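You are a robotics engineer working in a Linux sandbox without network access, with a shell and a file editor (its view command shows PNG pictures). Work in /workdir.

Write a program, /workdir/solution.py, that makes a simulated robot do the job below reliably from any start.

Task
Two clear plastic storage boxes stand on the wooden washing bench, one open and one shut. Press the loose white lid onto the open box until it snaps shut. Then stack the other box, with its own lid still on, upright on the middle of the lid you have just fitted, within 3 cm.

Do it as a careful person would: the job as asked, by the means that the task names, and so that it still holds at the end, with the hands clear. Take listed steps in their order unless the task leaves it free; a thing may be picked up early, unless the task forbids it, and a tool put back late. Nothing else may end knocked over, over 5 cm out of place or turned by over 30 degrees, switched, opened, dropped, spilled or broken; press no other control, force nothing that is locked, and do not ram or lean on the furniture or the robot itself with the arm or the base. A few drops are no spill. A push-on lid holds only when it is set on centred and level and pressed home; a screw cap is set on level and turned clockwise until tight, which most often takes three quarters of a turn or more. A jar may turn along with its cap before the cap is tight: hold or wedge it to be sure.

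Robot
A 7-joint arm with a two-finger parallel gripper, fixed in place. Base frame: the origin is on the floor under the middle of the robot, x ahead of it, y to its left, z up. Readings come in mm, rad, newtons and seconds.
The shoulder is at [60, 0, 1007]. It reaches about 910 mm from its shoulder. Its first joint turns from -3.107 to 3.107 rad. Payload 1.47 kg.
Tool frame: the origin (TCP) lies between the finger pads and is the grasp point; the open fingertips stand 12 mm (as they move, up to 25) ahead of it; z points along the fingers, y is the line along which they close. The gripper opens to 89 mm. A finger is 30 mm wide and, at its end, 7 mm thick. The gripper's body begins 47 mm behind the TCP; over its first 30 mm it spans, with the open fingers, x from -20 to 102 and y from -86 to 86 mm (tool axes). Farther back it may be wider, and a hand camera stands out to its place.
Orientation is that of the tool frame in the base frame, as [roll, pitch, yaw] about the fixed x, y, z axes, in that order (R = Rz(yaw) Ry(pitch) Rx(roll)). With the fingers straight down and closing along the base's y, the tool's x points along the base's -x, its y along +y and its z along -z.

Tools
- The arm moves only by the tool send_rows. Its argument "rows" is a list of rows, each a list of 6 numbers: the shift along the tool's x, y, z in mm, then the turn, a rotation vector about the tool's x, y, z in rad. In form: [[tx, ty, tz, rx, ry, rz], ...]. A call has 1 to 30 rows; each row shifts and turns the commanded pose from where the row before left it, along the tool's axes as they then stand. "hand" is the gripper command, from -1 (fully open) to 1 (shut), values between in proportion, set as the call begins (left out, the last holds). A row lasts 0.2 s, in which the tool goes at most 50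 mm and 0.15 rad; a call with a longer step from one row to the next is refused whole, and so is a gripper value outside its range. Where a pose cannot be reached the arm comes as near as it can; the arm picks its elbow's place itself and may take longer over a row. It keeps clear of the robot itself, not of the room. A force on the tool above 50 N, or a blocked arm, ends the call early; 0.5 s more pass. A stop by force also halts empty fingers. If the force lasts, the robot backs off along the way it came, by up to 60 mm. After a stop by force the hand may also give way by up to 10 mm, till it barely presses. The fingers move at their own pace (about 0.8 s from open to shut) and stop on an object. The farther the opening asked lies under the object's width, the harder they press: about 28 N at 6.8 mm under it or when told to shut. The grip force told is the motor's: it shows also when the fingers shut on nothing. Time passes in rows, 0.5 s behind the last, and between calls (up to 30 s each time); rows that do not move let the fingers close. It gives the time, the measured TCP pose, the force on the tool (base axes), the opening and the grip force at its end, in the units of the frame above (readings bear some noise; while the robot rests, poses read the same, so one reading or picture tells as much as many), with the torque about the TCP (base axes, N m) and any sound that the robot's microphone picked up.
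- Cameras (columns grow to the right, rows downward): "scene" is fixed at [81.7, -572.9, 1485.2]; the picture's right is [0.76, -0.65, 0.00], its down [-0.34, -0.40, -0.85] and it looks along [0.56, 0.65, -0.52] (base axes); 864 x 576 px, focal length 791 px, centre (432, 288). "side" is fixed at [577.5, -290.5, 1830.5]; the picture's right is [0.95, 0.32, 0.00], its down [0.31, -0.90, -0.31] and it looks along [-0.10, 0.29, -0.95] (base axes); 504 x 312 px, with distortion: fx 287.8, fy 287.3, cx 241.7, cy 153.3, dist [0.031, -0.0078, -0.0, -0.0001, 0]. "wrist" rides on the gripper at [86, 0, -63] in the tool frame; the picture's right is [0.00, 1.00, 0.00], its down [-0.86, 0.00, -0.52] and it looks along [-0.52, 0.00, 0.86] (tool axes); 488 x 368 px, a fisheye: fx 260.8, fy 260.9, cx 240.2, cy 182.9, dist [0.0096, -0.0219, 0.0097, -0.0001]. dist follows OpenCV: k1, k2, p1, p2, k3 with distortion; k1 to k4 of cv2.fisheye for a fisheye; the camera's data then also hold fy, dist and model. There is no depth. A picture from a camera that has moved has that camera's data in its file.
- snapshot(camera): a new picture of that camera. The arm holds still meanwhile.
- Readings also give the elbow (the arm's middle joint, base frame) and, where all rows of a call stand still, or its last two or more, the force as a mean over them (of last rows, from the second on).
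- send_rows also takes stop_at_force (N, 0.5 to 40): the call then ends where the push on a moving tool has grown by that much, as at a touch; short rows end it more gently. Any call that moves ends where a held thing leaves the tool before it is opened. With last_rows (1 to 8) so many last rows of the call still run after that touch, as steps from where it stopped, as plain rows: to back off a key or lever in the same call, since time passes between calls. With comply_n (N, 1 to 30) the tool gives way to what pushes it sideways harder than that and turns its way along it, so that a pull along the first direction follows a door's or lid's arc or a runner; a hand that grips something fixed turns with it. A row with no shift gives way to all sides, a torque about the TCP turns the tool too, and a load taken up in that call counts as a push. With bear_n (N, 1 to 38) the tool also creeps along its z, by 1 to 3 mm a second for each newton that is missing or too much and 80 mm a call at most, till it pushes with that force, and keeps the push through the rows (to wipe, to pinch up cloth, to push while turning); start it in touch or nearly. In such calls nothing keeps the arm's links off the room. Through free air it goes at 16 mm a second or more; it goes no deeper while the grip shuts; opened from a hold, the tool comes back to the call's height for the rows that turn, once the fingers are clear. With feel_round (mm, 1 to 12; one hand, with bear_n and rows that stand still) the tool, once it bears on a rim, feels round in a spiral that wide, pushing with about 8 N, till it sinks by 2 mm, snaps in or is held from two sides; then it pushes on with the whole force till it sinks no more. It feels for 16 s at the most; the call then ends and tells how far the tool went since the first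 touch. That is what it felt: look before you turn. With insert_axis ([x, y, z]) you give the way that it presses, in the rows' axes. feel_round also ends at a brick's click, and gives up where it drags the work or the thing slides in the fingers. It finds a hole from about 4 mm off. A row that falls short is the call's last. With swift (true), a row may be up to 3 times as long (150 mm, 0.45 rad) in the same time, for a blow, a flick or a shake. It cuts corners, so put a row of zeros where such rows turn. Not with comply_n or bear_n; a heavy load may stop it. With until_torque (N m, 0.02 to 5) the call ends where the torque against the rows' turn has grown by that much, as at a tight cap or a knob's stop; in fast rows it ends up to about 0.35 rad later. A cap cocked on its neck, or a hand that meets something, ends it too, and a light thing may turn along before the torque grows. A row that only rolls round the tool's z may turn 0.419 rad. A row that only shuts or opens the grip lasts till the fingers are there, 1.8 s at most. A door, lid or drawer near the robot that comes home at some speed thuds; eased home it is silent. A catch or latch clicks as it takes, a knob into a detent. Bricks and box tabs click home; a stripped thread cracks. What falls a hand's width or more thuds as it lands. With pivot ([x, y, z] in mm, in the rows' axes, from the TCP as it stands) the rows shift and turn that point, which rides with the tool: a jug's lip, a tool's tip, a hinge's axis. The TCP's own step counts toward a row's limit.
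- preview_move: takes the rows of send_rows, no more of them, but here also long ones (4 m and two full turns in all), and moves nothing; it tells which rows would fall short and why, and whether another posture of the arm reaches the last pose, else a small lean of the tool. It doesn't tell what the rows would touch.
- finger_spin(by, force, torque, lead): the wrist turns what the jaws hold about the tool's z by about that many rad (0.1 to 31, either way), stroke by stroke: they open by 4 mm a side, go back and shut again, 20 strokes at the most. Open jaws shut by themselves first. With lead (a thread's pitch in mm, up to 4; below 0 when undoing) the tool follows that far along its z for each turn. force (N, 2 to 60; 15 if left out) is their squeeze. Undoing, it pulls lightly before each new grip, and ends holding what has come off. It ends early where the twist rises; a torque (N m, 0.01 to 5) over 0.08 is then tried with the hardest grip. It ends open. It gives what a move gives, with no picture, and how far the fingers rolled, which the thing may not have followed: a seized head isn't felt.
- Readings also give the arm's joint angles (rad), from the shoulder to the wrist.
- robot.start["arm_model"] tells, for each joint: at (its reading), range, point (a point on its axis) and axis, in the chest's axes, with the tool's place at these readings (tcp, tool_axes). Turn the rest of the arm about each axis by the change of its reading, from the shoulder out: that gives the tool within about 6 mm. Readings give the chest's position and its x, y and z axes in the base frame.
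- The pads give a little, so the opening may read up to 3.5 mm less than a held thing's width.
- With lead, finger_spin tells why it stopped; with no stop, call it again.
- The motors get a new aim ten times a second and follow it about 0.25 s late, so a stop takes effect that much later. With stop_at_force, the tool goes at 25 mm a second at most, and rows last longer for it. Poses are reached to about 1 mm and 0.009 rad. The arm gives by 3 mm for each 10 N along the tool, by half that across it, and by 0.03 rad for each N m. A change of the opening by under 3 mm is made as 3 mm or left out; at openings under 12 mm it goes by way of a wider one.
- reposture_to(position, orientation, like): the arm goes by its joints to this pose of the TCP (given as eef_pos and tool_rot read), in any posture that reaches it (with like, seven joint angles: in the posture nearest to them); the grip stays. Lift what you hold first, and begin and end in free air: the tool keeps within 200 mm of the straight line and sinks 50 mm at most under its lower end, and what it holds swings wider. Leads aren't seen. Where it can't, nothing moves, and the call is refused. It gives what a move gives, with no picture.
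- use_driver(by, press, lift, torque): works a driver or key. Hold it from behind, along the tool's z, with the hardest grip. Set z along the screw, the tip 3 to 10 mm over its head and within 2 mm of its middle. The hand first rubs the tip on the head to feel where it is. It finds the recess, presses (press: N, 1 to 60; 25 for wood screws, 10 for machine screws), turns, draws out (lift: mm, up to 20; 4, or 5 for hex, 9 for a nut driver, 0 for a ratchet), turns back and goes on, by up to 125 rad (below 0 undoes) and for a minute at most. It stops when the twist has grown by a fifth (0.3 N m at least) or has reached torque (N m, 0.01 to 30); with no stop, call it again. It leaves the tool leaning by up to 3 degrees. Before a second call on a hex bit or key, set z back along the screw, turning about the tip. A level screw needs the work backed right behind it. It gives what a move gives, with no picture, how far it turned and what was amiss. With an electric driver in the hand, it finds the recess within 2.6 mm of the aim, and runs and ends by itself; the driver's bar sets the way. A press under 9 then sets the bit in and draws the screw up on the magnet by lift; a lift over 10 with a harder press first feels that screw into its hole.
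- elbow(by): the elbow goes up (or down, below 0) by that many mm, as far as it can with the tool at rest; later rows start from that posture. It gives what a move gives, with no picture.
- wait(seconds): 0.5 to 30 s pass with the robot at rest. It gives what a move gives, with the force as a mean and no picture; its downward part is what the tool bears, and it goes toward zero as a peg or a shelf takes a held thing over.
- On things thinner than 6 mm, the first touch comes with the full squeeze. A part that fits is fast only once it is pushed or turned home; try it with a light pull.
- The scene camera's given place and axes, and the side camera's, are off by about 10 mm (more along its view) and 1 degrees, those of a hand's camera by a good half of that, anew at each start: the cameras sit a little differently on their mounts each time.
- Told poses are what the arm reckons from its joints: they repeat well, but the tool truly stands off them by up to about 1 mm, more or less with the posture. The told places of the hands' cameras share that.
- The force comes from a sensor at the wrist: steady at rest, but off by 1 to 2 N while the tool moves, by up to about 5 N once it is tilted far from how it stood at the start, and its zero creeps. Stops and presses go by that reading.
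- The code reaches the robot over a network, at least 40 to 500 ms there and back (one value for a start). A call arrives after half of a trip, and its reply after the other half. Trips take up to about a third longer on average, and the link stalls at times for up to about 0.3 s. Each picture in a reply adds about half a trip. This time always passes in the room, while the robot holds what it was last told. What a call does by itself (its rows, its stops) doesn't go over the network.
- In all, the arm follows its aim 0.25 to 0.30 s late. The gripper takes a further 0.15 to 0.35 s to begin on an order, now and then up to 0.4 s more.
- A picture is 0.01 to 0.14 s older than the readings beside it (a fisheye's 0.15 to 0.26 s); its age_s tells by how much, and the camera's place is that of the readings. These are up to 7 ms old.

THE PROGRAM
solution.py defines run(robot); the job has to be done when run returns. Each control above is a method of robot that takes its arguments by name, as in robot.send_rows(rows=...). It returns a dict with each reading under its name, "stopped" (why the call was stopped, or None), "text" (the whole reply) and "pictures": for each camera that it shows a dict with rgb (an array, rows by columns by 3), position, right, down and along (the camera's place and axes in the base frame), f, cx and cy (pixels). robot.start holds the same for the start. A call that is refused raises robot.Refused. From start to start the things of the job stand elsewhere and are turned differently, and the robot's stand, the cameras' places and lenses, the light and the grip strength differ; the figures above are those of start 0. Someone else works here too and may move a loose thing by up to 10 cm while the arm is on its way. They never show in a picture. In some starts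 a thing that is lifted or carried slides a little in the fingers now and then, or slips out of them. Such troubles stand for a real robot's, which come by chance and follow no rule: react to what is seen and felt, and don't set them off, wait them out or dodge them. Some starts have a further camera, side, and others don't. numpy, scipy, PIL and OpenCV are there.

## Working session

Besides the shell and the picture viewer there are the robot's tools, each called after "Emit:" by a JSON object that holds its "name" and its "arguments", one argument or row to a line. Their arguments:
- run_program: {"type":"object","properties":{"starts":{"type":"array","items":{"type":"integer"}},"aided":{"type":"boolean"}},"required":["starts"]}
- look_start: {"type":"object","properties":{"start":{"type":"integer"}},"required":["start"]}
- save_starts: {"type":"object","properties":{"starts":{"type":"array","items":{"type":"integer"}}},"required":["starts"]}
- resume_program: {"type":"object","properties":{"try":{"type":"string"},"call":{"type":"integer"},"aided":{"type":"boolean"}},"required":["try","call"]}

Start 0 reads:
t: 0.0
eef_pos: [379.2, 17.8, 1114.0]
tool_rot: [-3.14, 0.002, -3.142]
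force: [0.0, 0.0, 0.0]
moment: [0.0, 0.0, 0.0]
finger_gap: 88.8
grip_force: 0.1
joint angles: [-1.463, -1.056, 0.754, 2.032, 0.688, 1.927, 2.391]
elbow: [70.0, 239.0, 1185.0]
chest position: [0.1, 0.1, 1007.2]
chest axes: [[1.0, -0.0002, 0.0], [0.0002, 1.0, 0.0], [0.0, 0.0, 1.0]]
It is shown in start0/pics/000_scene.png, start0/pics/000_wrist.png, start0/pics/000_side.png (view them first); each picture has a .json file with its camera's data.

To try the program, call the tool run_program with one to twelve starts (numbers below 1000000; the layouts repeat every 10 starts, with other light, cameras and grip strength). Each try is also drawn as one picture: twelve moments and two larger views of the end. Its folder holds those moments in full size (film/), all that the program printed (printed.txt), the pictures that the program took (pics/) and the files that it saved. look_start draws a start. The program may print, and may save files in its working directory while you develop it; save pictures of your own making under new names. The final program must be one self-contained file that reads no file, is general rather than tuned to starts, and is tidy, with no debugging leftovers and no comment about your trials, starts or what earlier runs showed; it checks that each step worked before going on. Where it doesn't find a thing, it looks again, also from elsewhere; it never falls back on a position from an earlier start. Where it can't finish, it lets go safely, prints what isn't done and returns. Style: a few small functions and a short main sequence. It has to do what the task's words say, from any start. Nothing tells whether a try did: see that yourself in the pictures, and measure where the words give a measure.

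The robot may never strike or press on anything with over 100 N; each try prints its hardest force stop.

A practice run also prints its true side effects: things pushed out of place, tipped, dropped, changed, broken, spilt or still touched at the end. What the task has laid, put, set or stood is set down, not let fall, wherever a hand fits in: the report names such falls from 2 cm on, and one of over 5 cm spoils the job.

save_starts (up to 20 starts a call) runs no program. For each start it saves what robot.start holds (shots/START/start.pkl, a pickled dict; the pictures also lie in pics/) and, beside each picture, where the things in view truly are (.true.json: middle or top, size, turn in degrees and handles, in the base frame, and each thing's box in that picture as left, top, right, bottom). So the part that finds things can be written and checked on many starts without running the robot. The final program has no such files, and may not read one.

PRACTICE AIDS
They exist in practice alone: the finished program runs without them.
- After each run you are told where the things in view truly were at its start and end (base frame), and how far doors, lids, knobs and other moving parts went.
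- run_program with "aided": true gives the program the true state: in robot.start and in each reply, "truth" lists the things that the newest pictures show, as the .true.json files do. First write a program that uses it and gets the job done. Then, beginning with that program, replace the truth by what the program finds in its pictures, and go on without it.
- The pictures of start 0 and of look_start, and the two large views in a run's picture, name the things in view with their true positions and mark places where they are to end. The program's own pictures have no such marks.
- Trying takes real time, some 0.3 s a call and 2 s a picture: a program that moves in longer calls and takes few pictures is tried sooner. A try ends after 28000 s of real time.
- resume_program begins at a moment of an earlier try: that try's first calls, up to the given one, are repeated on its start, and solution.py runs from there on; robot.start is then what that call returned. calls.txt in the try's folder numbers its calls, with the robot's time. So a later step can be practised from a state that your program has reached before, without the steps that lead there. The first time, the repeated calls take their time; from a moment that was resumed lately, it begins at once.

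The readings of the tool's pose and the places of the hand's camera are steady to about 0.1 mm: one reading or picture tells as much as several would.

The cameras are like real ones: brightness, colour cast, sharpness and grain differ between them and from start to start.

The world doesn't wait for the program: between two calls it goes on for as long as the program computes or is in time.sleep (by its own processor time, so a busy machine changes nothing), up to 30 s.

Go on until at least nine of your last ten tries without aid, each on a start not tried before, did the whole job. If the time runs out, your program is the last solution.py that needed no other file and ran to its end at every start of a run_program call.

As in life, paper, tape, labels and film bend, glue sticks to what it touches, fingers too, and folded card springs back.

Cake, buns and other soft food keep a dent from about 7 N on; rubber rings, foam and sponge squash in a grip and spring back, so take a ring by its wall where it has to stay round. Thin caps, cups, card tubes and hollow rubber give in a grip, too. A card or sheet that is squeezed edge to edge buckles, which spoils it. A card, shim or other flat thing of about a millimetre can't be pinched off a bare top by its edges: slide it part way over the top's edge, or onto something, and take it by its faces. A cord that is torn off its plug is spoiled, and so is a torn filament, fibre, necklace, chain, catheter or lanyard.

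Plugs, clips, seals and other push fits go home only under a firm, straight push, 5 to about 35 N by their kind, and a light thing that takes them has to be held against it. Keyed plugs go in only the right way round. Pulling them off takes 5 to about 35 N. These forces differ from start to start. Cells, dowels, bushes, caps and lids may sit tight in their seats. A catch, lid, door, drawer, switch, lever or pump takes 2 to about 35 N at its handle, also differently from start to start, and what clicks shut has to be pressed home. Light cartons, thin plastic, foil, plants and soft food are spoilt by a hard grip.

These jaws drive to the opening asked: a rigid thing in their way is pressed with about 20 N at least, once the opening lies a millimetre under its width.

```bash
cd /workdir; ls -laR . | head -50; cat start0/pics/*.json; nproc; python3 -c "import cv2, scipy, numpy; print(cv2.__version__, scipy.__version__, numpy.__version__)"
```

```text
.:
total 16
drwxr-xr-x  4 agent agent 4096 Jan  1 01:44 .
drwxr-xr-x 22 root  root  4096 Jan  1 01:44 ..
drwxr-xr-x  2 agent agent 4096 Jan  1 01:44 pics
drwxr-xr-x  3 agent agent 4096 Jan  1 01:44 start0

./pics:
total 8
drwxr-xr-x 2 agent agent 4096 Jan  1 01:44 .
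drwxr-xr-x 4 agent agent 4096 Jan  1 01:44 ..

./start0:
total 12
drwxr-xr-x 3 agent agent 4096 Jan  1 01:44 .
drwxr-xr-x 4 agent agent 4096 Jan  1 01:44 ..
drwxr-xr-x 2 agent agent 4096 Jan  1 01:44 pics

./start0/pics:
total 1168
drwxr-xr-x 2 agent agent   4096 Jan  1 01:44 .
drwxr-xr-x 3 agent agent   4096 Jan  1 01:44 ..
-rw-r--r-- 1 agent agent    195 Jan  1  1970 000_scene.json
-rw-r--r-- 1 agent agent 695956 Jan  1  1970 000_scene.png
-rw-r--r-- 1 agent agent    269 Jan  1  1970 000_side.json
-rw-r--r-- 1 agent agent 249713 Jan  1  1970 000_side.png
-rw-r--r-- 1 agent agent    270 Jan  1  1970 000_wrist.json
-rw-r--r-- 1 agent agent 228969 Jan  1  1970 000_wrist.png
{"position": [81.7, -572.9, 1485.2], "right": [0.7578, -0.6525, 0.0], "down": [-0.3414, -0.3965, -0.8522], "along": [0.556, 0.6458, -0.5232], "f": 791.3, "cx": 432.0, "cy": 288.0, "age_s": 0.029}{"position": [577.5, -290.5, 1830.5], "right": [0.946, 0.324, 0.0], "down": [0.3086, -0.9009, -0.3053], "along": [-0.0989, 0.2888, -0.9523], "f": 287.8, "cx": 241.7, "cy": 153.3, "fy": 287.3, "dist": [0.031, -0.0078, -0.0, -0.0001, 0], "model": "radial", "age_s": 0.05}{"position": [293.1, 18.7, 1176.6], "right": [-0.0005, 1.0, -0.0031], "down": [0.8549, 0.002, 0.5188], "along": [0.5189, -0.0024, -0.8549], "f": 260.8, "cx": 240.2, "cy": 182.9, "fy": 260.9, "dist": [0.0096, -0.0219, 0.0097, -0.0001], "model": "fisheye", "age_s": 0.231}2
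4.12.0 1.16.1 2.3.5
```

View /workdir/start0/pics/000_scene.png

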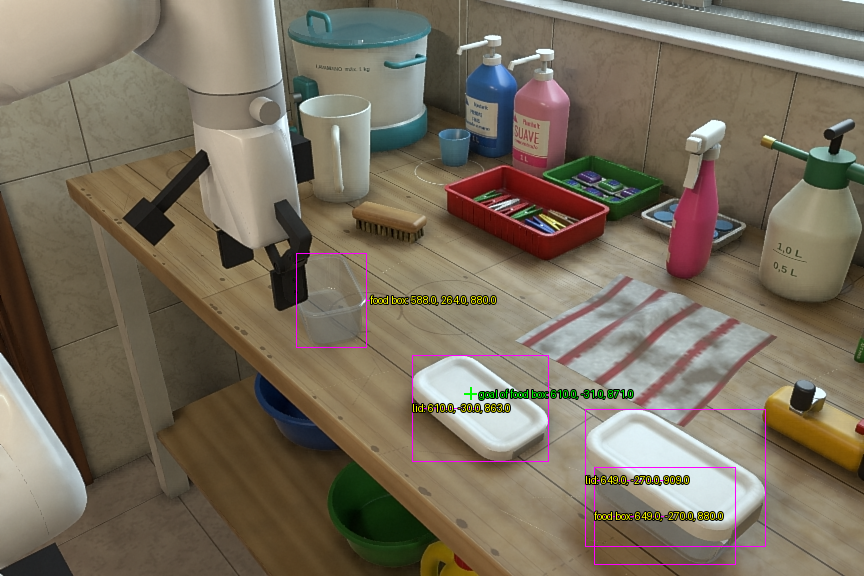

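View /workdir/start0/pics/000_wrist.png

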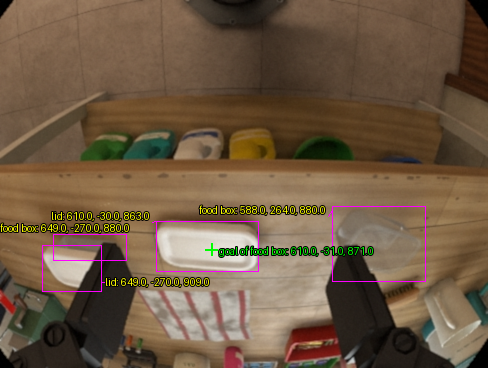

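View /workdir/start0/pics/000_side.png

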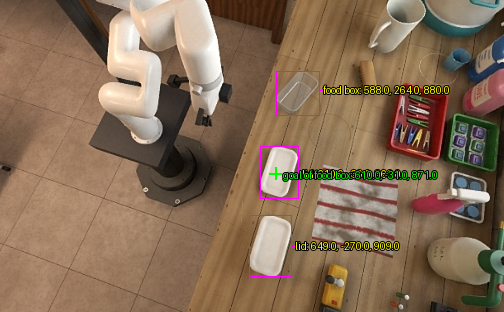

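Emit:
{"name": "save_starts", "arguments": {
  "starts": [0,1,2,3,4,5,6,7,8,9,10,11,12,13,14,15,16,17,18,19]
}}

```text
shots/0: start.pkl, pics/000_scene.true.json, pics/000_wrist.true.json, pics/000_side.true.json
shots/1: start.pkl, pics/000_scene.true.json, pics/000_wrist.true.json, pics/000_side.true.json
shots/2: start.pkl, pics/000_scene.true.json, pics/000_wrist.true.json, pics/000_side.true.json
shots/3: start.pkl, pics/000_scene.true.json, pics/000_wrist.true.json, pics/000_side.true.json
shots/4: start.pkl, pics/000_scene.true.json, pics/000_wrist.true.json, pics/000_side.true.json
shots/5: start.pkl, pics/000_scene.true.json, pics/000_wrist.true.json, pics/000_side.true.json
shots/6: start.pkl, pics/000_scene.true.json, pics/000_wrist.true.json, pics/000_side.true.json
shots/7: start.pkl, pics/000_scene.true.json, pics/000_wrist.true.json, pics/000_side.true.json
shots/8: start.pkl, pics/000_scene.true.json, pics/000_wrist.true.json, pics/000_side.true.json
shots/9: start.pkl, pics/000_scene.true.json, pics/000_wrist.true.json, pics/000_side.true.json
shots/10: start.pkl, pics/000_scene.true.json, pics/000_wrist.true.json, pics/000_side.true.json
shots/11: start.pkl, pics/000_scene.true.json, pics/000_wrist.true.json, pics/000_side.true.json
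shots/12: start.pkl, pics/000_scene.true.json, pics/000_wrist.true.json, pics/000_side.true.json
shots/13: start.pkl, pics/000_scene.true.json, pics/000_wrist.true.json, pics/000_side.true.json
shots/14: start.pkl, pics/000_scene.true.json, pics/000_wrist.true.json, pics/000_side.true.json
shots/15: start.pkl, pics/000_scene.true.json, pics/000_wrist.true.json, pics/000_side.true.json
shots/16: start.pkl, pics/000_scene.true.json, pics/000_wrist.true.json, pics/000_side.true.json
shots/17: start.pkl, pics/000_scene.true.json, pics/000_wrist.true.json, pics/000_side.true.json
shots/18: start.pkl, pics/000_scene.true.json, pics/000_wrist.true.json, pics/000_side.true.json
shots/19: start.pkl, pics/000_scene.true.json, pics/000_wrist.true.json, pics/000_side.true.json
```

```bash
cd /workdir; cat shots/0/pics/000_scene.true.json; echo; python3 -c "
import pickle
s=pickle.load(open('shots/0/start.pkl','rb'))
for k,v in s.items():
    if k=='pictures':
        for c,p in v.items(): print(c,{a:(b if a!='rgb' else b.shape) for a,b in p.items()})
    else: print(k,v)
"
for i in $(seq 0 19); do echo $i; python3 -c "
import json,pickle
s=pickle.load(open('shots/$i/start.pkl','rb'))
print(s['eef_pos'],s['tool_rot'],s['chest_position'] if 'chest_position' in s else '', list(s['pictures']))
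d=json.load(open('shots/$i/pics/000_scene.true.json'))
for t in (d if isinstance(d,list) else d['things']): print('  ',t)
"; done
```

```text
{"time_s": 0.0, "things": [{"name": "food box", "centre": [588.0, 264.0, 880.0], "size": [162.0, 90.0, 61.0], "yaw": -111.0, "tilt": 0, "foot_top_z": [850.0, 911.0], "box": [296, 253, 366, 347]}, {"name": "food box", "centre": [649.0, -270.0, 880.0], "size": [162.0, 90.0, 61.0], "yaw": -90.0, "tilt": 0, "foot_top_z": [850.0, 911.0], "box": [594, 467, 735, 564]}, {"name": "lid", "centre": [610.0, -30.0, 863.0], "size": [170.0, 98.0, 17.0], "yaw": -90.0, "tilt": 3, "foot_top_z": [850.0, 877.0], "box": [412, 355, 548, 461]}, {"name": "lid", "centre": [649.0, -270.0, 909.0], "size": [170.0, 98.0, 17.0], "yaw": -90.0, "tilt": 0, "foot_top_z": [901.0, 918.0], "box": [585, 409, 765, 546]}]}
stopped None
text t: 0.0
eef_pos: [379.2, 17.8, 1114.0]
tool_rot: [-3.14, 0.002, -3.142]
force: [0.0, 0.0, 0.0]
moment: [0.0, 0.0, 0.0]
finger_gap: 88.8
grip_force: 0.1
joint angles: [-1.463, -1.056, 0.754, 2.032, 0.688, 1.927, 2.391]
elbow: [70.0, 239.0, 1185.0]
chest position: [0.1, 0.1, 1007.2]
chest axes: [[1.0, -0.0002, 0.0], [0.0002, 1.0, 0.0], [0.0, 0.0, 1.0]]
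t 0.0
eef_pos [379.2, 17.8, 1114.0]
tool_rot [-3.14, 0.002, -3.142]
force [0.0, 0.0, 0.0]
moment [0.0, 0.0, 0.0]
finger_gap 88.8
grip_force 0.1
joint angles [-1.463, -1.056, 0.754, 2.032, 0.688, 1.927, 2.391]
elbow [70.0, 239.0, 1185.0]
chest position [0.1, 0.1, 1007.2]
chest axes [[1.0, -0.0002, 0.0], [0.0002, 1.0, 0.0], [0.0, 0.0, 1.0]]
scene {'position': array([  81.7, -572.9, 1485.2]), 'right': array([ 0.7578, -0.6525,  0.    ]), 'down': array([-0.3414, -0.3965, -0.8522]), 'along': array([ 0.556 ,  0.6458, -0.5232]), 'f': 791.3, 'cx': 432.0, 'cy': 288.0, 'age_s': 0.029, 'rgb': (576, 864, 3)}
wrist {'position': array([ 293.1,   18.7, 1176.6]), 'right': array([-5.0e-04,  1.0e+00, -3.1e-03]), 'down': array([0.8549, 0.002 , 0.5188]), 'along': array([ 0.5189, -0.0024, -0.8549]), 'f': 260.8, 'cx': 240.2, 'cy': 182.9, 'fy': 260.9, 'dist': array([ 0.0096, -0.0219,  0.0097, -0.0001]), 'model': 'fisheye', 'age_s': 0.231, 'rgb': (368, 488, 3)}
side {'position': array([ 577.5, -290.5, 1830.5]), 'right': array([0.946, 0.324, 0.   ]), 'down': array([ 0.3086, -0.9009, -0.3053]), 'along': array([-0.0989,  0.2888, -0.9523]), 'f': 287.8, 'cx': 241.7, 'cy': 153.3, 'fy': 287.3, 'dist': array([ 0.031 , -0.0078, -0.    , -0.0001,  0.    ]), 'model': 'radial', 'age_s': 0.05, 'rgb': (312, 504, 3)}
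arm_model {'at': [-1.46346, -1.05523, 0.75346, 2.03069, 0.68836, 1.92597, 2.39128], 'range': [[-3.05433, 3.05433], [-2.02458, 2.05949], [-3.05433, 3.05433], [-0.05236, 3.15905], [-3.05433, 3.05433], [-1.65806, 3.10669], [-3.05433, 3.05433]], 'point': [[60.0, 0.0, 0.0], [60.0, 0.0, 0.0], [32.7, 253.4, 144.5], [70.4, 238.5, 177.8], [323.4, 70.1, 353.6], [323.4, 70.1, 353.6], [379.2, 18.1, 256.8]], 'axis': [[0.0, 0.0, 1.0], [0.9942, 0.1072, 0.0], [-0.0933, 0.865, 0.4931], [0.689, 0.4136, -0.5952], [0.6854, -0.6386, 0.3497], [0.6817, 0.7316, -0.0001], [0.0015, -0.0015, -1.0]], 'slides': [False, False, False, False, False, False, False], 'tcp': [379.4, 17.9, 107.0], 'tool_axes': [[-1.0, -0.0002, -0.0015], [-0.0002, 1.0, -0.0015], [0.0015, -0.0015, -1.0]]}
0
[379.2, 17.8, 1114.0] [-3.14, 0.002, -3.142]  ['scene', 'wrist', 'side']
   {'name': 'food box', 'centre': [588.0, 264.0, 880.0], 'size': [162.0, 90.0, 61.0], 'yaw': -111.0, 'tilt': 0, 'foot_top_z': [850.0, 911.0], 'box': [296, 253, 366, 347]}
   {'name': 'food box', 'centre': [649.0, -270.0, 880.0], 'size': [162.0, 90.0, 61.0], 'yaw': -90.0, 'tilt': 0, 'foot_top_z': [850.0, 911.0], 'box': [594, 467, 735, 564]}
   {'name': 'lid', 'centre': [610.0, -30.0, 863.0], 'size': [170.0, 98.0, 17.0], 'yaw': -90.0, 'tilt': 3, 'foot_top_z': [850.0, 877.0], 'box': [412, 355, 548, 461]}
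   {'name': 'lid', 'centre': [649.0, -270.0, 909.0], 'size': [170.0, 98.0, 17.0], 'yaw': -90.0, 'tilt': 0, 'foot_top_z': [901.0, 918.0], 'box': [585, 409, 765, 546]}
1
[393.1, 144.2, 1145.9] [3.142, 0.0, -3.141]  ['scene', 'wrist', 'side']
   {'name': 'food box', 'centre': [627.0, 160.0, 880.0], 'size': [162.0, 90.0, 61.0], 'yaw': -137.0, 'tilt': 0, 'foot_top_z': [850.0, 911.0], 'box': [300, 222, 371, 321]}
   {'name': 'food box', 'centre': [560.0, -302.0, 880.0], 'size': [162.0, 90.0, 61.0], 'yaw': -90.0, 'tilt': 0, 'foot_top_z': [850.0, 911.0], 'box': [516, 476, 636, 561]}
   {'name': 'lid', 'centre': [560.0, -30.0, 863.0], 'size': [170.0, 98.0, 17.0], 'yaw': -90.0, 'tilt': 3, 'foot_top_z': [850.0, 877.0], 'box': [338, 322, 469, 430]}
2
[416.9, 31.0, 1194.1] [3.14, 0.002, 3.14]  ['scene', 'wrist', 'side']
   {'name': 'food box', 'centre': [617.0, 264.0, 880.0], 'size': [162.0, 90.0, 61.0], 'yaw': 169.0, 'tilt': 0, 'foot_top_z': [850.0, 911.0], 'box': [532, 237, 626, 307]}
   {'name': 'food box', 'centre': [664.0, -270.0, 880.0], 'size': [162.0, 90.0, 61.0], 'yaw': -90.0, 'tilt': 0, 'foot_top_z': [850.0, 911.0], 'box': [383, 450, 482, 524]}
   {'name': 'lid', 'centre': [610.0, -30.0, 863.0], 'size': [170.0, 98.0, 17.0], 'yaw': -90.0, 'tilt': 3, 'foot_top_z': [850.0, 877.0], 'box': [441, 326, 537, 408]}
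3
[307.1, 93.6, 1172.2] [-3.141, 0.002, 3.14]  ['scene', 'wrist', 'side']
   {'name': 'food box', 'centre': [591.0, 379.0, 880.0], 'size': [162.0, 90.0, 61.0], 'yaw': 33.0, 'tilt': 0, 'foot_top_z': [850.0, 911.0], 'box': [313, 433, 428, 541]}
   {'name': 'food box', 'centre': [611.0, -220.0, 880.0], 'size': [162.0, 90.0, 61.0], 'yaw': -90.0, 'tilt': 0, 'foot_top_z': [850.0, 911.0], 'box': [335, 229, 371, 245]}
   {'name': 'lid', 'centre': [560.0, 20.0, 863.0], 'size': [170.0, 98.0, 17.0], 'yaw': -90.0, 'tilt': 3, 'foot_top_z': [850.0, 877.0], 'box': [356, 267, 410, 344]}
4
[341.7, 360.5, 1125.5] [-3.142, 0.0, -3.142]  ['scene', 'wrist', 'side']
   {'name': 'food box', 'centre': [548.0, 319.0, 880.0], 'size': [162.0, 90.0, 61.0], 'yaw': -64.0, 'tilt': 0, 'foot_top_z': [850.0, 911.0], 'box': [577, 184, 633, 260]}
   {'name': 'food box', 'centre': [506.0, -270.0, 880.0], 'size': [162.0, 90.0, 61.0], 'yaw': -90.0, 'tilt': 0, 'foot_top_z': [850.0, 911.0], 'box': [397, 511, 419, 518]}
   {'name': 'lid', 'centre': [610.0, -30.0, 863.0], 'size': [170.0, 98.0, 17.0], 'yaw': -90.0, 'tilt': 3, 'foot_top_z': [850.0, 877.0], 'box': [509, 324, 601, 426]}
5
[459.4, -62.2, 1109.6] [-3.141, 0.002, 3.14]  ['scene', 'wrist', 'side']
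   {'name': 'food box', 'centre': [563.0, 312.0, 880.0], 'size': [162.0, 90.0, 61.0], 'yaw': -166.0, 'tilt': 0, 'foot_top_z': [850.0, 911.0], 'box': [582, 204, 678, 281]}
   {'name': 'food box', 'centre': [560.0, -320.0, 880.0], 'size': [162.0, 90.0, 61.0], 'yaw': -90.0, 'tilt': 0, 'foot_top_z': [850.0, 911.0], 'box': [317, 455, 389, 509]}
   {'name': 'lid', 'centre': [560.0, -30.0, 863.0], 'size': [170.0, 98.0, 17.0], 'yaw': -90.0, 'tilt': 3, 'foot_top_z': [850.0, 877.0], 'box': [436, 308, 537, 399]}
   {'name': 'lid', 'centre': [560.0, -320.0, 909.0], 'size': [170.0, 98.0, 17.0], 'yaw': -90.0, 'tilt': 0, 'foot_top_z': [901.0, 918.0], 'box': [274, 396, 398, 510]}
6
[379.1, 265.1, 1089.7] [-3.14, -0.002, 3.141]  ['scene', 'wrist', 'side']
   {'name': 'food box', 'centre': [609.0, 324.0, 880.0], 'size': [162.0, 90.0, 61.0], 'yaw': 149.0, 'tilt': 0, 'foot_top_z': [850.0, 911.0], 'box': [414, 182, 499, 237]}
   {'name': 'food box', 'centre': [580.0, -270.0, 880.0], 'size': [162.0, 90.0, 61.0], 'yaw': -90.0, 'tilt': 0, 'foot_top_z': [850.0, 911.0], 'box': [497, 511, 556, 531]}
   {'name': 'lid', 'centre': [610.0, -30.0, 863.0], 'size': [170.0, 98.0, 17.0], 'yaw': -90.0, 'tilt': 3, 'foot_top_z': [850.0, 877.0], 'box': [460, 297, 538, 386]}
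7
[429.3, -254.8, 1162.7] [3.141, 0.0, -3.142]  ['scene', 'wrist', 'side']
   {'name': 'food box', 'centre': [822.0, 156.0, 880.0], 'size': [162.0, 90.0, 61.0], 'yaw': -101.0, 'tilt': 0, 'foot_top_z': [850.0, 911.0], 'box': [225, 385, 329, 516]}
   {'name': 'food box', 'centre': [650.0, -270.0, 880.0], 'size': [162.0, 90.0, 61.0], 'yaw': -90.0, 'tilt': 0, 'foot_top_z': [850.0, 911.0], 'box': [411, 250, 456, 266]}
   {'name': 'lid', 'centre': [610.0, -30.0, 863.0], 'size': [170.0, 98.0, 17.0], 'yaw': -90.0, 'tilt': 3, 'foot_top_z': [850.0, 877.0], 'box': [416, 301, 484, 405]}
   {'name': 'lid', 'centre': [650.0, -270.0, 909.0], 'size': [170.0, 98.0, 17.0], 'yaw': -90.0, 'tilt': 0, 'foot_top_z': [901.0, 918.0], 'box': [403, 174, 466, 258]}
8
[359.1, -292.1, 1136.0] [-3.142, 0.0, 3.141]  ['scene', 'wrist', 'side']
   {'name': 'food box', 'centre': [590.0, 115.0, 880.0], 'size': [162.0, 90.0, 61.0], 'yaw': -48.0, 'tilt': 0, 'foot_top_z': [850.0, 911.0], 'box': [589, 243, 668, 350]}
   {'name': 'food box', 'centre': [583.0, -320.0, 880.0], 'size': [162.0, 90.0, 61.0], 'yaw': -90.0, 'tilt': 0, 'foot_top_z': [850.0, 911.0], 'box': [263, 438, 405, 522]}
   {'name': 'lid', 'centre': [610.0, -80.0, 863.0], 'size': [170.0, 98.0, 17.0], 'yaw': -90.0, 'tilt': 3, 'foot_top_z': [850.0, 877.0], 'box': [450, 327, 596, 435]}
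   {'name': 'lid', 'centre': [583.0, -320.0, 909.0], 'size': [170.0, 98.0, 17.0], 'yaw': -90.0, 'tilt': 0, 'foot_top_z': [901.0, 918.0], 'box': [232, 369, 417, 501]}
9
[374.6, 114.1, 1119.7] [-3.142, 0.0, 3.142]  ['scene', 'wrist', 'side']
   {'name': 'food box', 'centre': [556.0, 290.0, 880.0], 'size': [162.0, 90.0, 61.0], 'yaw': 8.0, 'tilt': 0, 'foot_top_z': [850.0, 911.0], 'box': [418, 176, 507, 237]}
   {'name': 'food box', 'centre': [527.0, -220.0, 880.0], 'size': [162.0, 90.0, 61.0], 'yaw': -90.0, 'tilt': 0, 'foot_top_z': [850.0, 911.0]}
   {'name': 'lid', 'centre': [610.0, 20.0, 863.0], 'size': [170.0, 98.0, 17.0], 'yaw': -90.0, 'tilt': 3, 'foot_top_z': [850.0, 877.0], 'box': [487, 278, 564, 372]}
   {'name': 'lid', 'centre': [527.0, -220.0, 909.0], 'size': [170.0, 98.0, 17.0], 'yaw': -90.0, 'tilt': 0, 'foot_top_z': [901.0, 918.0], 'box': [469, 394, 565, 529]}
10
[365.4, 141.1, 1100.9] [-3.142, 0.0, 3.14]  ['scene', 'wrist', 'side']
   {'name': 'food box', 'centre': [588.0, 264.0, 880.0], 'size': [162.0, 90.0, 61.0], 'yaw': -111.0, 'tilt': 0, 'foot_top_z': [850.0, 911.0], 'box': [391, 418, 481, 565]}
   {'name': 'food box', 'centre': [649.0, -270.0, 880.0], 'size': [162.0, 90.0, 61.0], 'yaw': -90.0, 'tilt': 0, 'foot_top_z': [850.0, 911.0], 'box': [243, 258, 292, 287]}
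   {'name': 'lid', 'centre': [610.0, -30.0, 863.0], 'size': [170.0, 98.0, 17.0], 'yaw': -90.0, 'tilt': 3, 'foot_top_z': [850.0, 877.0], 'box': [286, 297, 378, 393]}
11
[374.9, -295.9, 1103.9] [3.142, 0.0, 3.14]  ['scene', 'wrist', 'side']
   {'name': 'food box', 'centre': [627.0, 160.0, 880.0], 'size': [162.0, 90.0, 61.0], 'yaw': -137.0, 'tilt': 0, 'foot_top_z': [850.0, 911.0], 'box': [136, 412, 295, 515]}
   {'name': 'food box', 'centre': [560.0, -302.0, 880.0], 'size': [162.0, 90.0, 61.0], 'yaw': -90.0, 'tilt': 0, 'foot_top_z': [850.0, 911.0], 'box': [443, 279, 526, 333]}
   {'name': 'lid', 'centre': [560.0, -30.0, 863.0], 'size': [170.0, 98.0, 17.0], 'yaw': -90.0, 'tilt': 3, 'foot_top_z': [850.0, 877.0], 'box': [312, 356, 437, 459]}
   {'name': 'lid', 'centre': [560.0, -302.0, 909.0], 'size': [170.0, 98.0, 17.0], 'yaw': -90.0, 'tilt': 0, 'foot_top_z': [901.0, 918.0], 'box': [435, 241, 535, 316]}
   {'name': 'torch crank', 'centre': [760.0, -337.0, 915.0], 'handles': [[745.0, -337.0, 926.0]], 'moves': 'turns', 'axis': [0.0, 0.0, -1.0], 'pivot': [780.0, -337.0, 892.0], 'now': 0.0, 'shut_open': [0.0, 360.0], 'box': [376, 211, 406, 236]}
12
[397.3, -249.0, 1128.1] [3.141, -0.002, -3.138]  ['scene', 'wrist', 'side']
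   {'name': 'food box', 'centre': [617.0, 264.0, 880.0], 'size': [162.0, 90.0, 61.0], 'yaw': 169.0, 'tilt': 0, 'foot_top_z': [850.0, 911.0], 'box': [492, 193, 583, 256]}
   {'name': 'food box', 'centre': [664.0, -270.0, 880.0], 'size': [162.0, 90.0, 61.0], 'yaw': -90.0, 'tilt': 0, 'foot_top_z': [850.0, 911.0], 'box': [448, 510, 508, 535]}
   {'name': 'lid', 'centre': [610.0, -30.0, 863.0], 'size': [170.0, 98.0, 17.0], 'yaw': -90.0, 'tilt': 3, 'foot_top_z': [850.0, 877.0], 'box': [453, 292, 533, 382]}
   {'name': 'lid', 'centre': [664.0, -270.0, 909.0], 'size': [170.0, 98.0, 17.0], 'yaw': -90.0, 'tilt': 0, 'foot_top_z': [901.0, 918.0], 'box': [437, 389, 543, 530]}
13
[409.7, -193.9, 1179.1] [-3.14, 0.0, 3.142]  ['scene', 'wrist', 'side']
   {'name': 'food box', 'centre': [591.0, 379.0, 880.0], 'size': [162.0, 90.0, 61.0], 'yaw': 33.0, 'tilt': 0, 'foot_top_z': [850.0, 911.0], 'box': [232, 414, 350, 488]}
   {'name': 'food box', 'centre': [611.0, -220.0, 880.0], 'size': [162.0, 90.0, 61.0], 'yaw': -90.0, 'tilt': 0, 'foot_top_z': [850.0, 911.0], 'box': [440, 212, 497, 252]}
   {'name': 'lid', 'centre': [560.0, 20.0, 863.0], 'size': [170.0, 98.0, 17.0], 'yaw': -90.0, 'tilt': 3, 'foot_top_z': [850.0, 877.0], 'box': [393, 274, 474, 350]}
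   {'name': 'lid', 'centre': [611.0, -220.0, 909.0], 'size': [170.0, 98.0, 17.0], 'yaw': -90.0, 'tilt': 0, 'foot_top_z': [901.0, 918.0], 'box': [434, 180, 504, 242]}
14
[391.4, -12.2, 1108.1] [3.142, 0.0, 3.14]  ['scene', 'wrist', 'side']
   {'name': 'food box', 'centre': [548.0, 319.0, 880.0], 'size': [162.0, 90.0, 61.0], 'yaw': -64.0, 'tilt': 0, 'foot_top_z': [850.0, 911.0], 'box': [664, 332, 813, 450]}
   {'name': 'food box', 'centre': [506.0, -270.0, 880.0], 'size': [162.0, 90.0, 61.0], 'yaw': -90.0, 'tilt': 0, 'foot_top_z': [850.0, 911.0], 'box': [115, 408, 263, 455]}
   {'name': 'lid', 'centre': [610.0, -30.0, 863.0], 'size': [170.0, 98.0, 17.0], 'yaw': -90.0, 'tilt': 3, 'foot_top_z': [850.0, 877.0], 'box': [337, 426, 512, 522]}
   {'name': 'lid', 'centre': [506.0, -270.0, 909.0], 'size': [170.0, 98.0, 17.0], 'yaw': -90.0, 'tilt': 0, 'foot_top_z': [901.0, 918.0], 'box': [96, 351, 271, 429]}
15
[286.4, 322.2, 1181.3] [-3.141, 0.002, -3.141]  ['scene', 'wrist', 'side']
   {'name': 'food box', 'centre': [563.0, 312.0, 880.0], 'size': [162.0, 90.0, 61.0], 'yaw': -166.0, 'tilt': 0, 'foot_top_z': [850.0, 911.0], 'box': [279, 452, 420, 573]}
   {'name': 'food box', 'centre': [560.0, -320.0, 880.0], 'size': [162.0, 90.0, 61.0], 'yaw': -90.0, 'tilt': 0, 'foot_top_z': [850.0, 911.0], 'box': [288, 231, 329, 253]}
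   {'name': 'lid', 'centre': [560.0, -30.0, 863.0], 'size': [170.0, 98.0, 17.0], 'yaw': -90.0, 'tilt': 3, 'foot_top_z': [850.0, 877.0], 'box': [292, 290, 358, 374]}
16
[465.2, -184.9, 1114.1] [-3.142, 0.0, 3.142]  ['scene', 'wrist', 'side']
   {'name': 'food box', 'centre': [609.0, 324.0, 880.0], 'size': [162.0, 90.0, 61.0], 'yaw': 149.0, 'tilt': 0, 'foot_top_z': [850.0, 911.0], 'box': [183, 382, 274, 513]}
   {'name': 'food box', 'centre': [580.0, -270.0, 880.0], 'size': [162.0, 90.0, 61.0], 'yaw': -90.0, 'tilt': 0, 'foot_top_z': [850.0, 911.0], 'box': [464, 228, 534, 272]}
   {'name': 'lid', 'centre': [610.0, -30.0, 863.0], 'size': [170.0, 98.0, 17.0], 'yaw': -90.0, 'tilt': 3, 'foot_top_z': [850.0, 877.0], 'box': [355, 273, 452, 349]}
   {'name': 'lid', 'centre': [580.0, -270.0, 909.0], 'size': [170.0, 98.0, 17.0], 'yaw': -90.0, 'tilt': 0, 'foot_top_z': [901.0, 918.0], 'box': [458, 194, 542, 259]}
   {'name': 'torch crank', 'centre': [780.0, -305.0, 915.0], 'handles': [[765.0, -305.0, 926.0]], 'moves': 'turns', 'axis': [0.0, 0.0, -1.0], 'pivot': [800.0, -305.0, 892.0], 'now': 0.0, 'shut_open': [0.0, 360.0], 'box': [409, 165, 435, 186]}
   {'name': 'torch switch', 'centre': [800.0, -361.0, 898.0], 'handles': [[800.0, -361.0, 900.0]], 'moves': 'slides', 'axis': [0.0, -1.0, 0.0], 'now': 0.0, 'shut_open': [0.0, 8.0]}
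   {'name': 'dynamo torch', 'centre': [800.0, -333.0, 875.0], 'size': [145.0, 56.0, 50.0], 'yaw': -90.0, 'tilt': 0, 'foot_top_z': [850.0, 900.0], 'box': [394, 159, 453, 212]}
17
[377.5, 118.6, 1086.5] [3.14, -0.002, -3.142]  ['scene', 'wrist', 'side']
   {'name': 'food box', 'centre': [822.0, 156.0, 880.0], 'size': [162.0, 90.0, 61.0], 'yaw': -101.0, 'tilt': 0, 'foot_top_z': [850.0, 911.0], 'box': [542, 188, 598, 277]}
   {'name': 'food box', 'centre': [650.0, -270.0, 880.0], 'size': [162.0, 90.0, 61.0], 'yaw': -90.0, 'tilt': 0, 'foot_top_z': [850.0, 911.0]}
   {'name': 'lid', 'centre': [610.0, -30.0, 863.0], 'size': [170.0, 98.0, 17.0], 'yaw': -90.0, 'tilt': 3, 'foot_top_z': [850.0, 877.0], 'box': [423, 291, 494, 394]}
18
[406.5, -69.4, 1151.4] [-3.142, -0.002, 3.14]  ['scene', 'wrist', 'side']
   {'name': 'food box', 'centre': [590.0, 115.0, 880.0], 'size': [162.0, 90.0, 61.0], 'yaw': -48.0, 'tilt': 0, 'foot_top_z': [850.0, 911.0], 'box': [577, 244, 660, 339]}
   {'name': 'food box', 'centre': [583.0, -320.0, 880.0], 'size': [162.0, 90.0, 61.0], 'yaw': -90.0, 'tilt': 0, 'foot_top_z': [850.0, 911.0], 'box': [323, 450, 456, 539]}
   {'name': 'lid', 'centre': [610.0, -80.0, 863.0], 'size': [170.0, 98.0, 17.0], 'yaw': -90.0, 'tilt': 3, 'foot_top_z': [850.0, 877.0], 'box': [480, 327, 607, 432]}
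   {'name': 'lid', 'centre': [583.0, -320.0, 909.0], 'size': [170.0, 98.0, 17.0], 'yaw': -90.0, 'tilt': 0, 'foot_top_z': [901.0, 918.0], 'box': [302, 384, 468, 524]}
19
[377.6, -104.5, 1115.0] [-3.14, 0.002, -3.141]  ['scene', 'wrist', 'side']
   {'name': 'food box', 'centre': [556.0, 290.0, 880.0], 'size': [162.0, 90.0, 61.0], 'yaw': 8.0, 'tilt': 0, 'foot_top_z': [850.0, 911.0], 'box': [599, 289, 736, 416]}
   {'name': 'food box', 'centre': [527.0, -220.0, 880.0], 'size': [162.0, 90.0, 61.0], 'yaw': -90.0, 'tilt': 0, 'foot_top_z': [850.0, 911.0], 'box': [148, 454, 295, 513]}
   {'name': 'lid', 'centre': [610.0, 20.0, 863.0], 'size': [170.0, 98.0, 17.0], 'yaw': -90.0, 'tilt': 3, 'foot_top_z': [850.0, 877.0], 'box': [381, 406, 550, 523]}
   {'name': 'lid', 'centre': [527.0, -220.0, 909.0], 'size': [170.0, 98.0, 17.0], 'yaw': -90.0, 'tilt': 0, 'foot_top_z': [901.0, 918.0], 'box': [122, 382, 305, 496]}
   {'name': 'torch crank', 'centre': [727.0, -255.0, 915.0], 'handles': [[712.0, -255.0, 926.0]], 'moves': 'turns', 'axis': [0.0, 0.0, -1.0], 'pivot': [747.0, -255.0, 892.0], 'now': 0.0, 'shut_open': [0.0, 360.0]}
```

```bash
cd /workdir; mkdir -p dev; cat > dev/mont.py <<'E'
import pickle,cv2,numpy as np
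def load(i): return pickle.load(open(f'/workdir/shots/{i}/start.pkl','rb'))
for cam,sc,cols in(('scene',0.75,2),('side',1,3),('wrist',1,3)):
    ims=[]
    for i in range(10):
        im=load(i)['pictures'][cam]['rgb'][:,:,::-1].copy()
        w,h={'scene':(648,432),'side':(504,312),'wrist':(488,368)}[cam]
        print(cam,i,im.shape)
        im=cv2.resize(im,(w,h),interpolation=cv2.INTER_AREA)
        cv2.putText(im,str(i),(5,25),0,1,(0,255,255),2)
        ims.append(im)
    while len(ims)%cols: ims.append(ims[0]*0)
    cv2.imwrite(f'dev/m_{cam}.png',np.vstack([np.hstack(ims[k:k+cols]) for k in range(0,len(ims),cols)]))
im=load(0)['pictures']['scene']['rgb'][:,:,::-1]
cv2.imwrite('dev/c0.png',cv2.resize(im[230:576,270:800],None,fx=2.5,fy=2.5,interpolation=cv2.INTER_CUBIC))
E
python3 dev/mont.py
```

```text
scene 0 (576, 864, 3)
scene 1 (576, 864, 3)
scene 2 (576, 864, 3)
scene 3 (576, 864, 3)
scene 4 (576, 864, 3)
scene 5 (576, 864, 3)
scene 6 (576, 864, 3)
scene 7 (576, 864, 3)
scene 8 (576, 864, 3)
scene 9 (576, 864, 3)
side 0 (312, 504, 3)
side 1 (312, 504, 3)
side 2 (312, 504, 3)
side 3 (312, 504, 3)
side 4 (312, 504, 3)
side 5 (312, 504, 3)
side 6 (312, 504, 3)
side 7 (312, 504, 3)
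side 8 (312, 504, 3)
side 9 (312, 504, 3)
wrist 0 (368, 488, 3)
wrist 1 (368, 488, 3)
wrist 2 (368, 488, 3)
wrist 3 (368, 488, 3)
wrist 4 (368, 488, 3)
wrist 5 (368, 488, 3)
wrist 6 (368, 488, 3)
wrist 7 (368, 488, 3)
wrist 8 (368, 488, 3)
wrist 9 (368, 488, 3)
```

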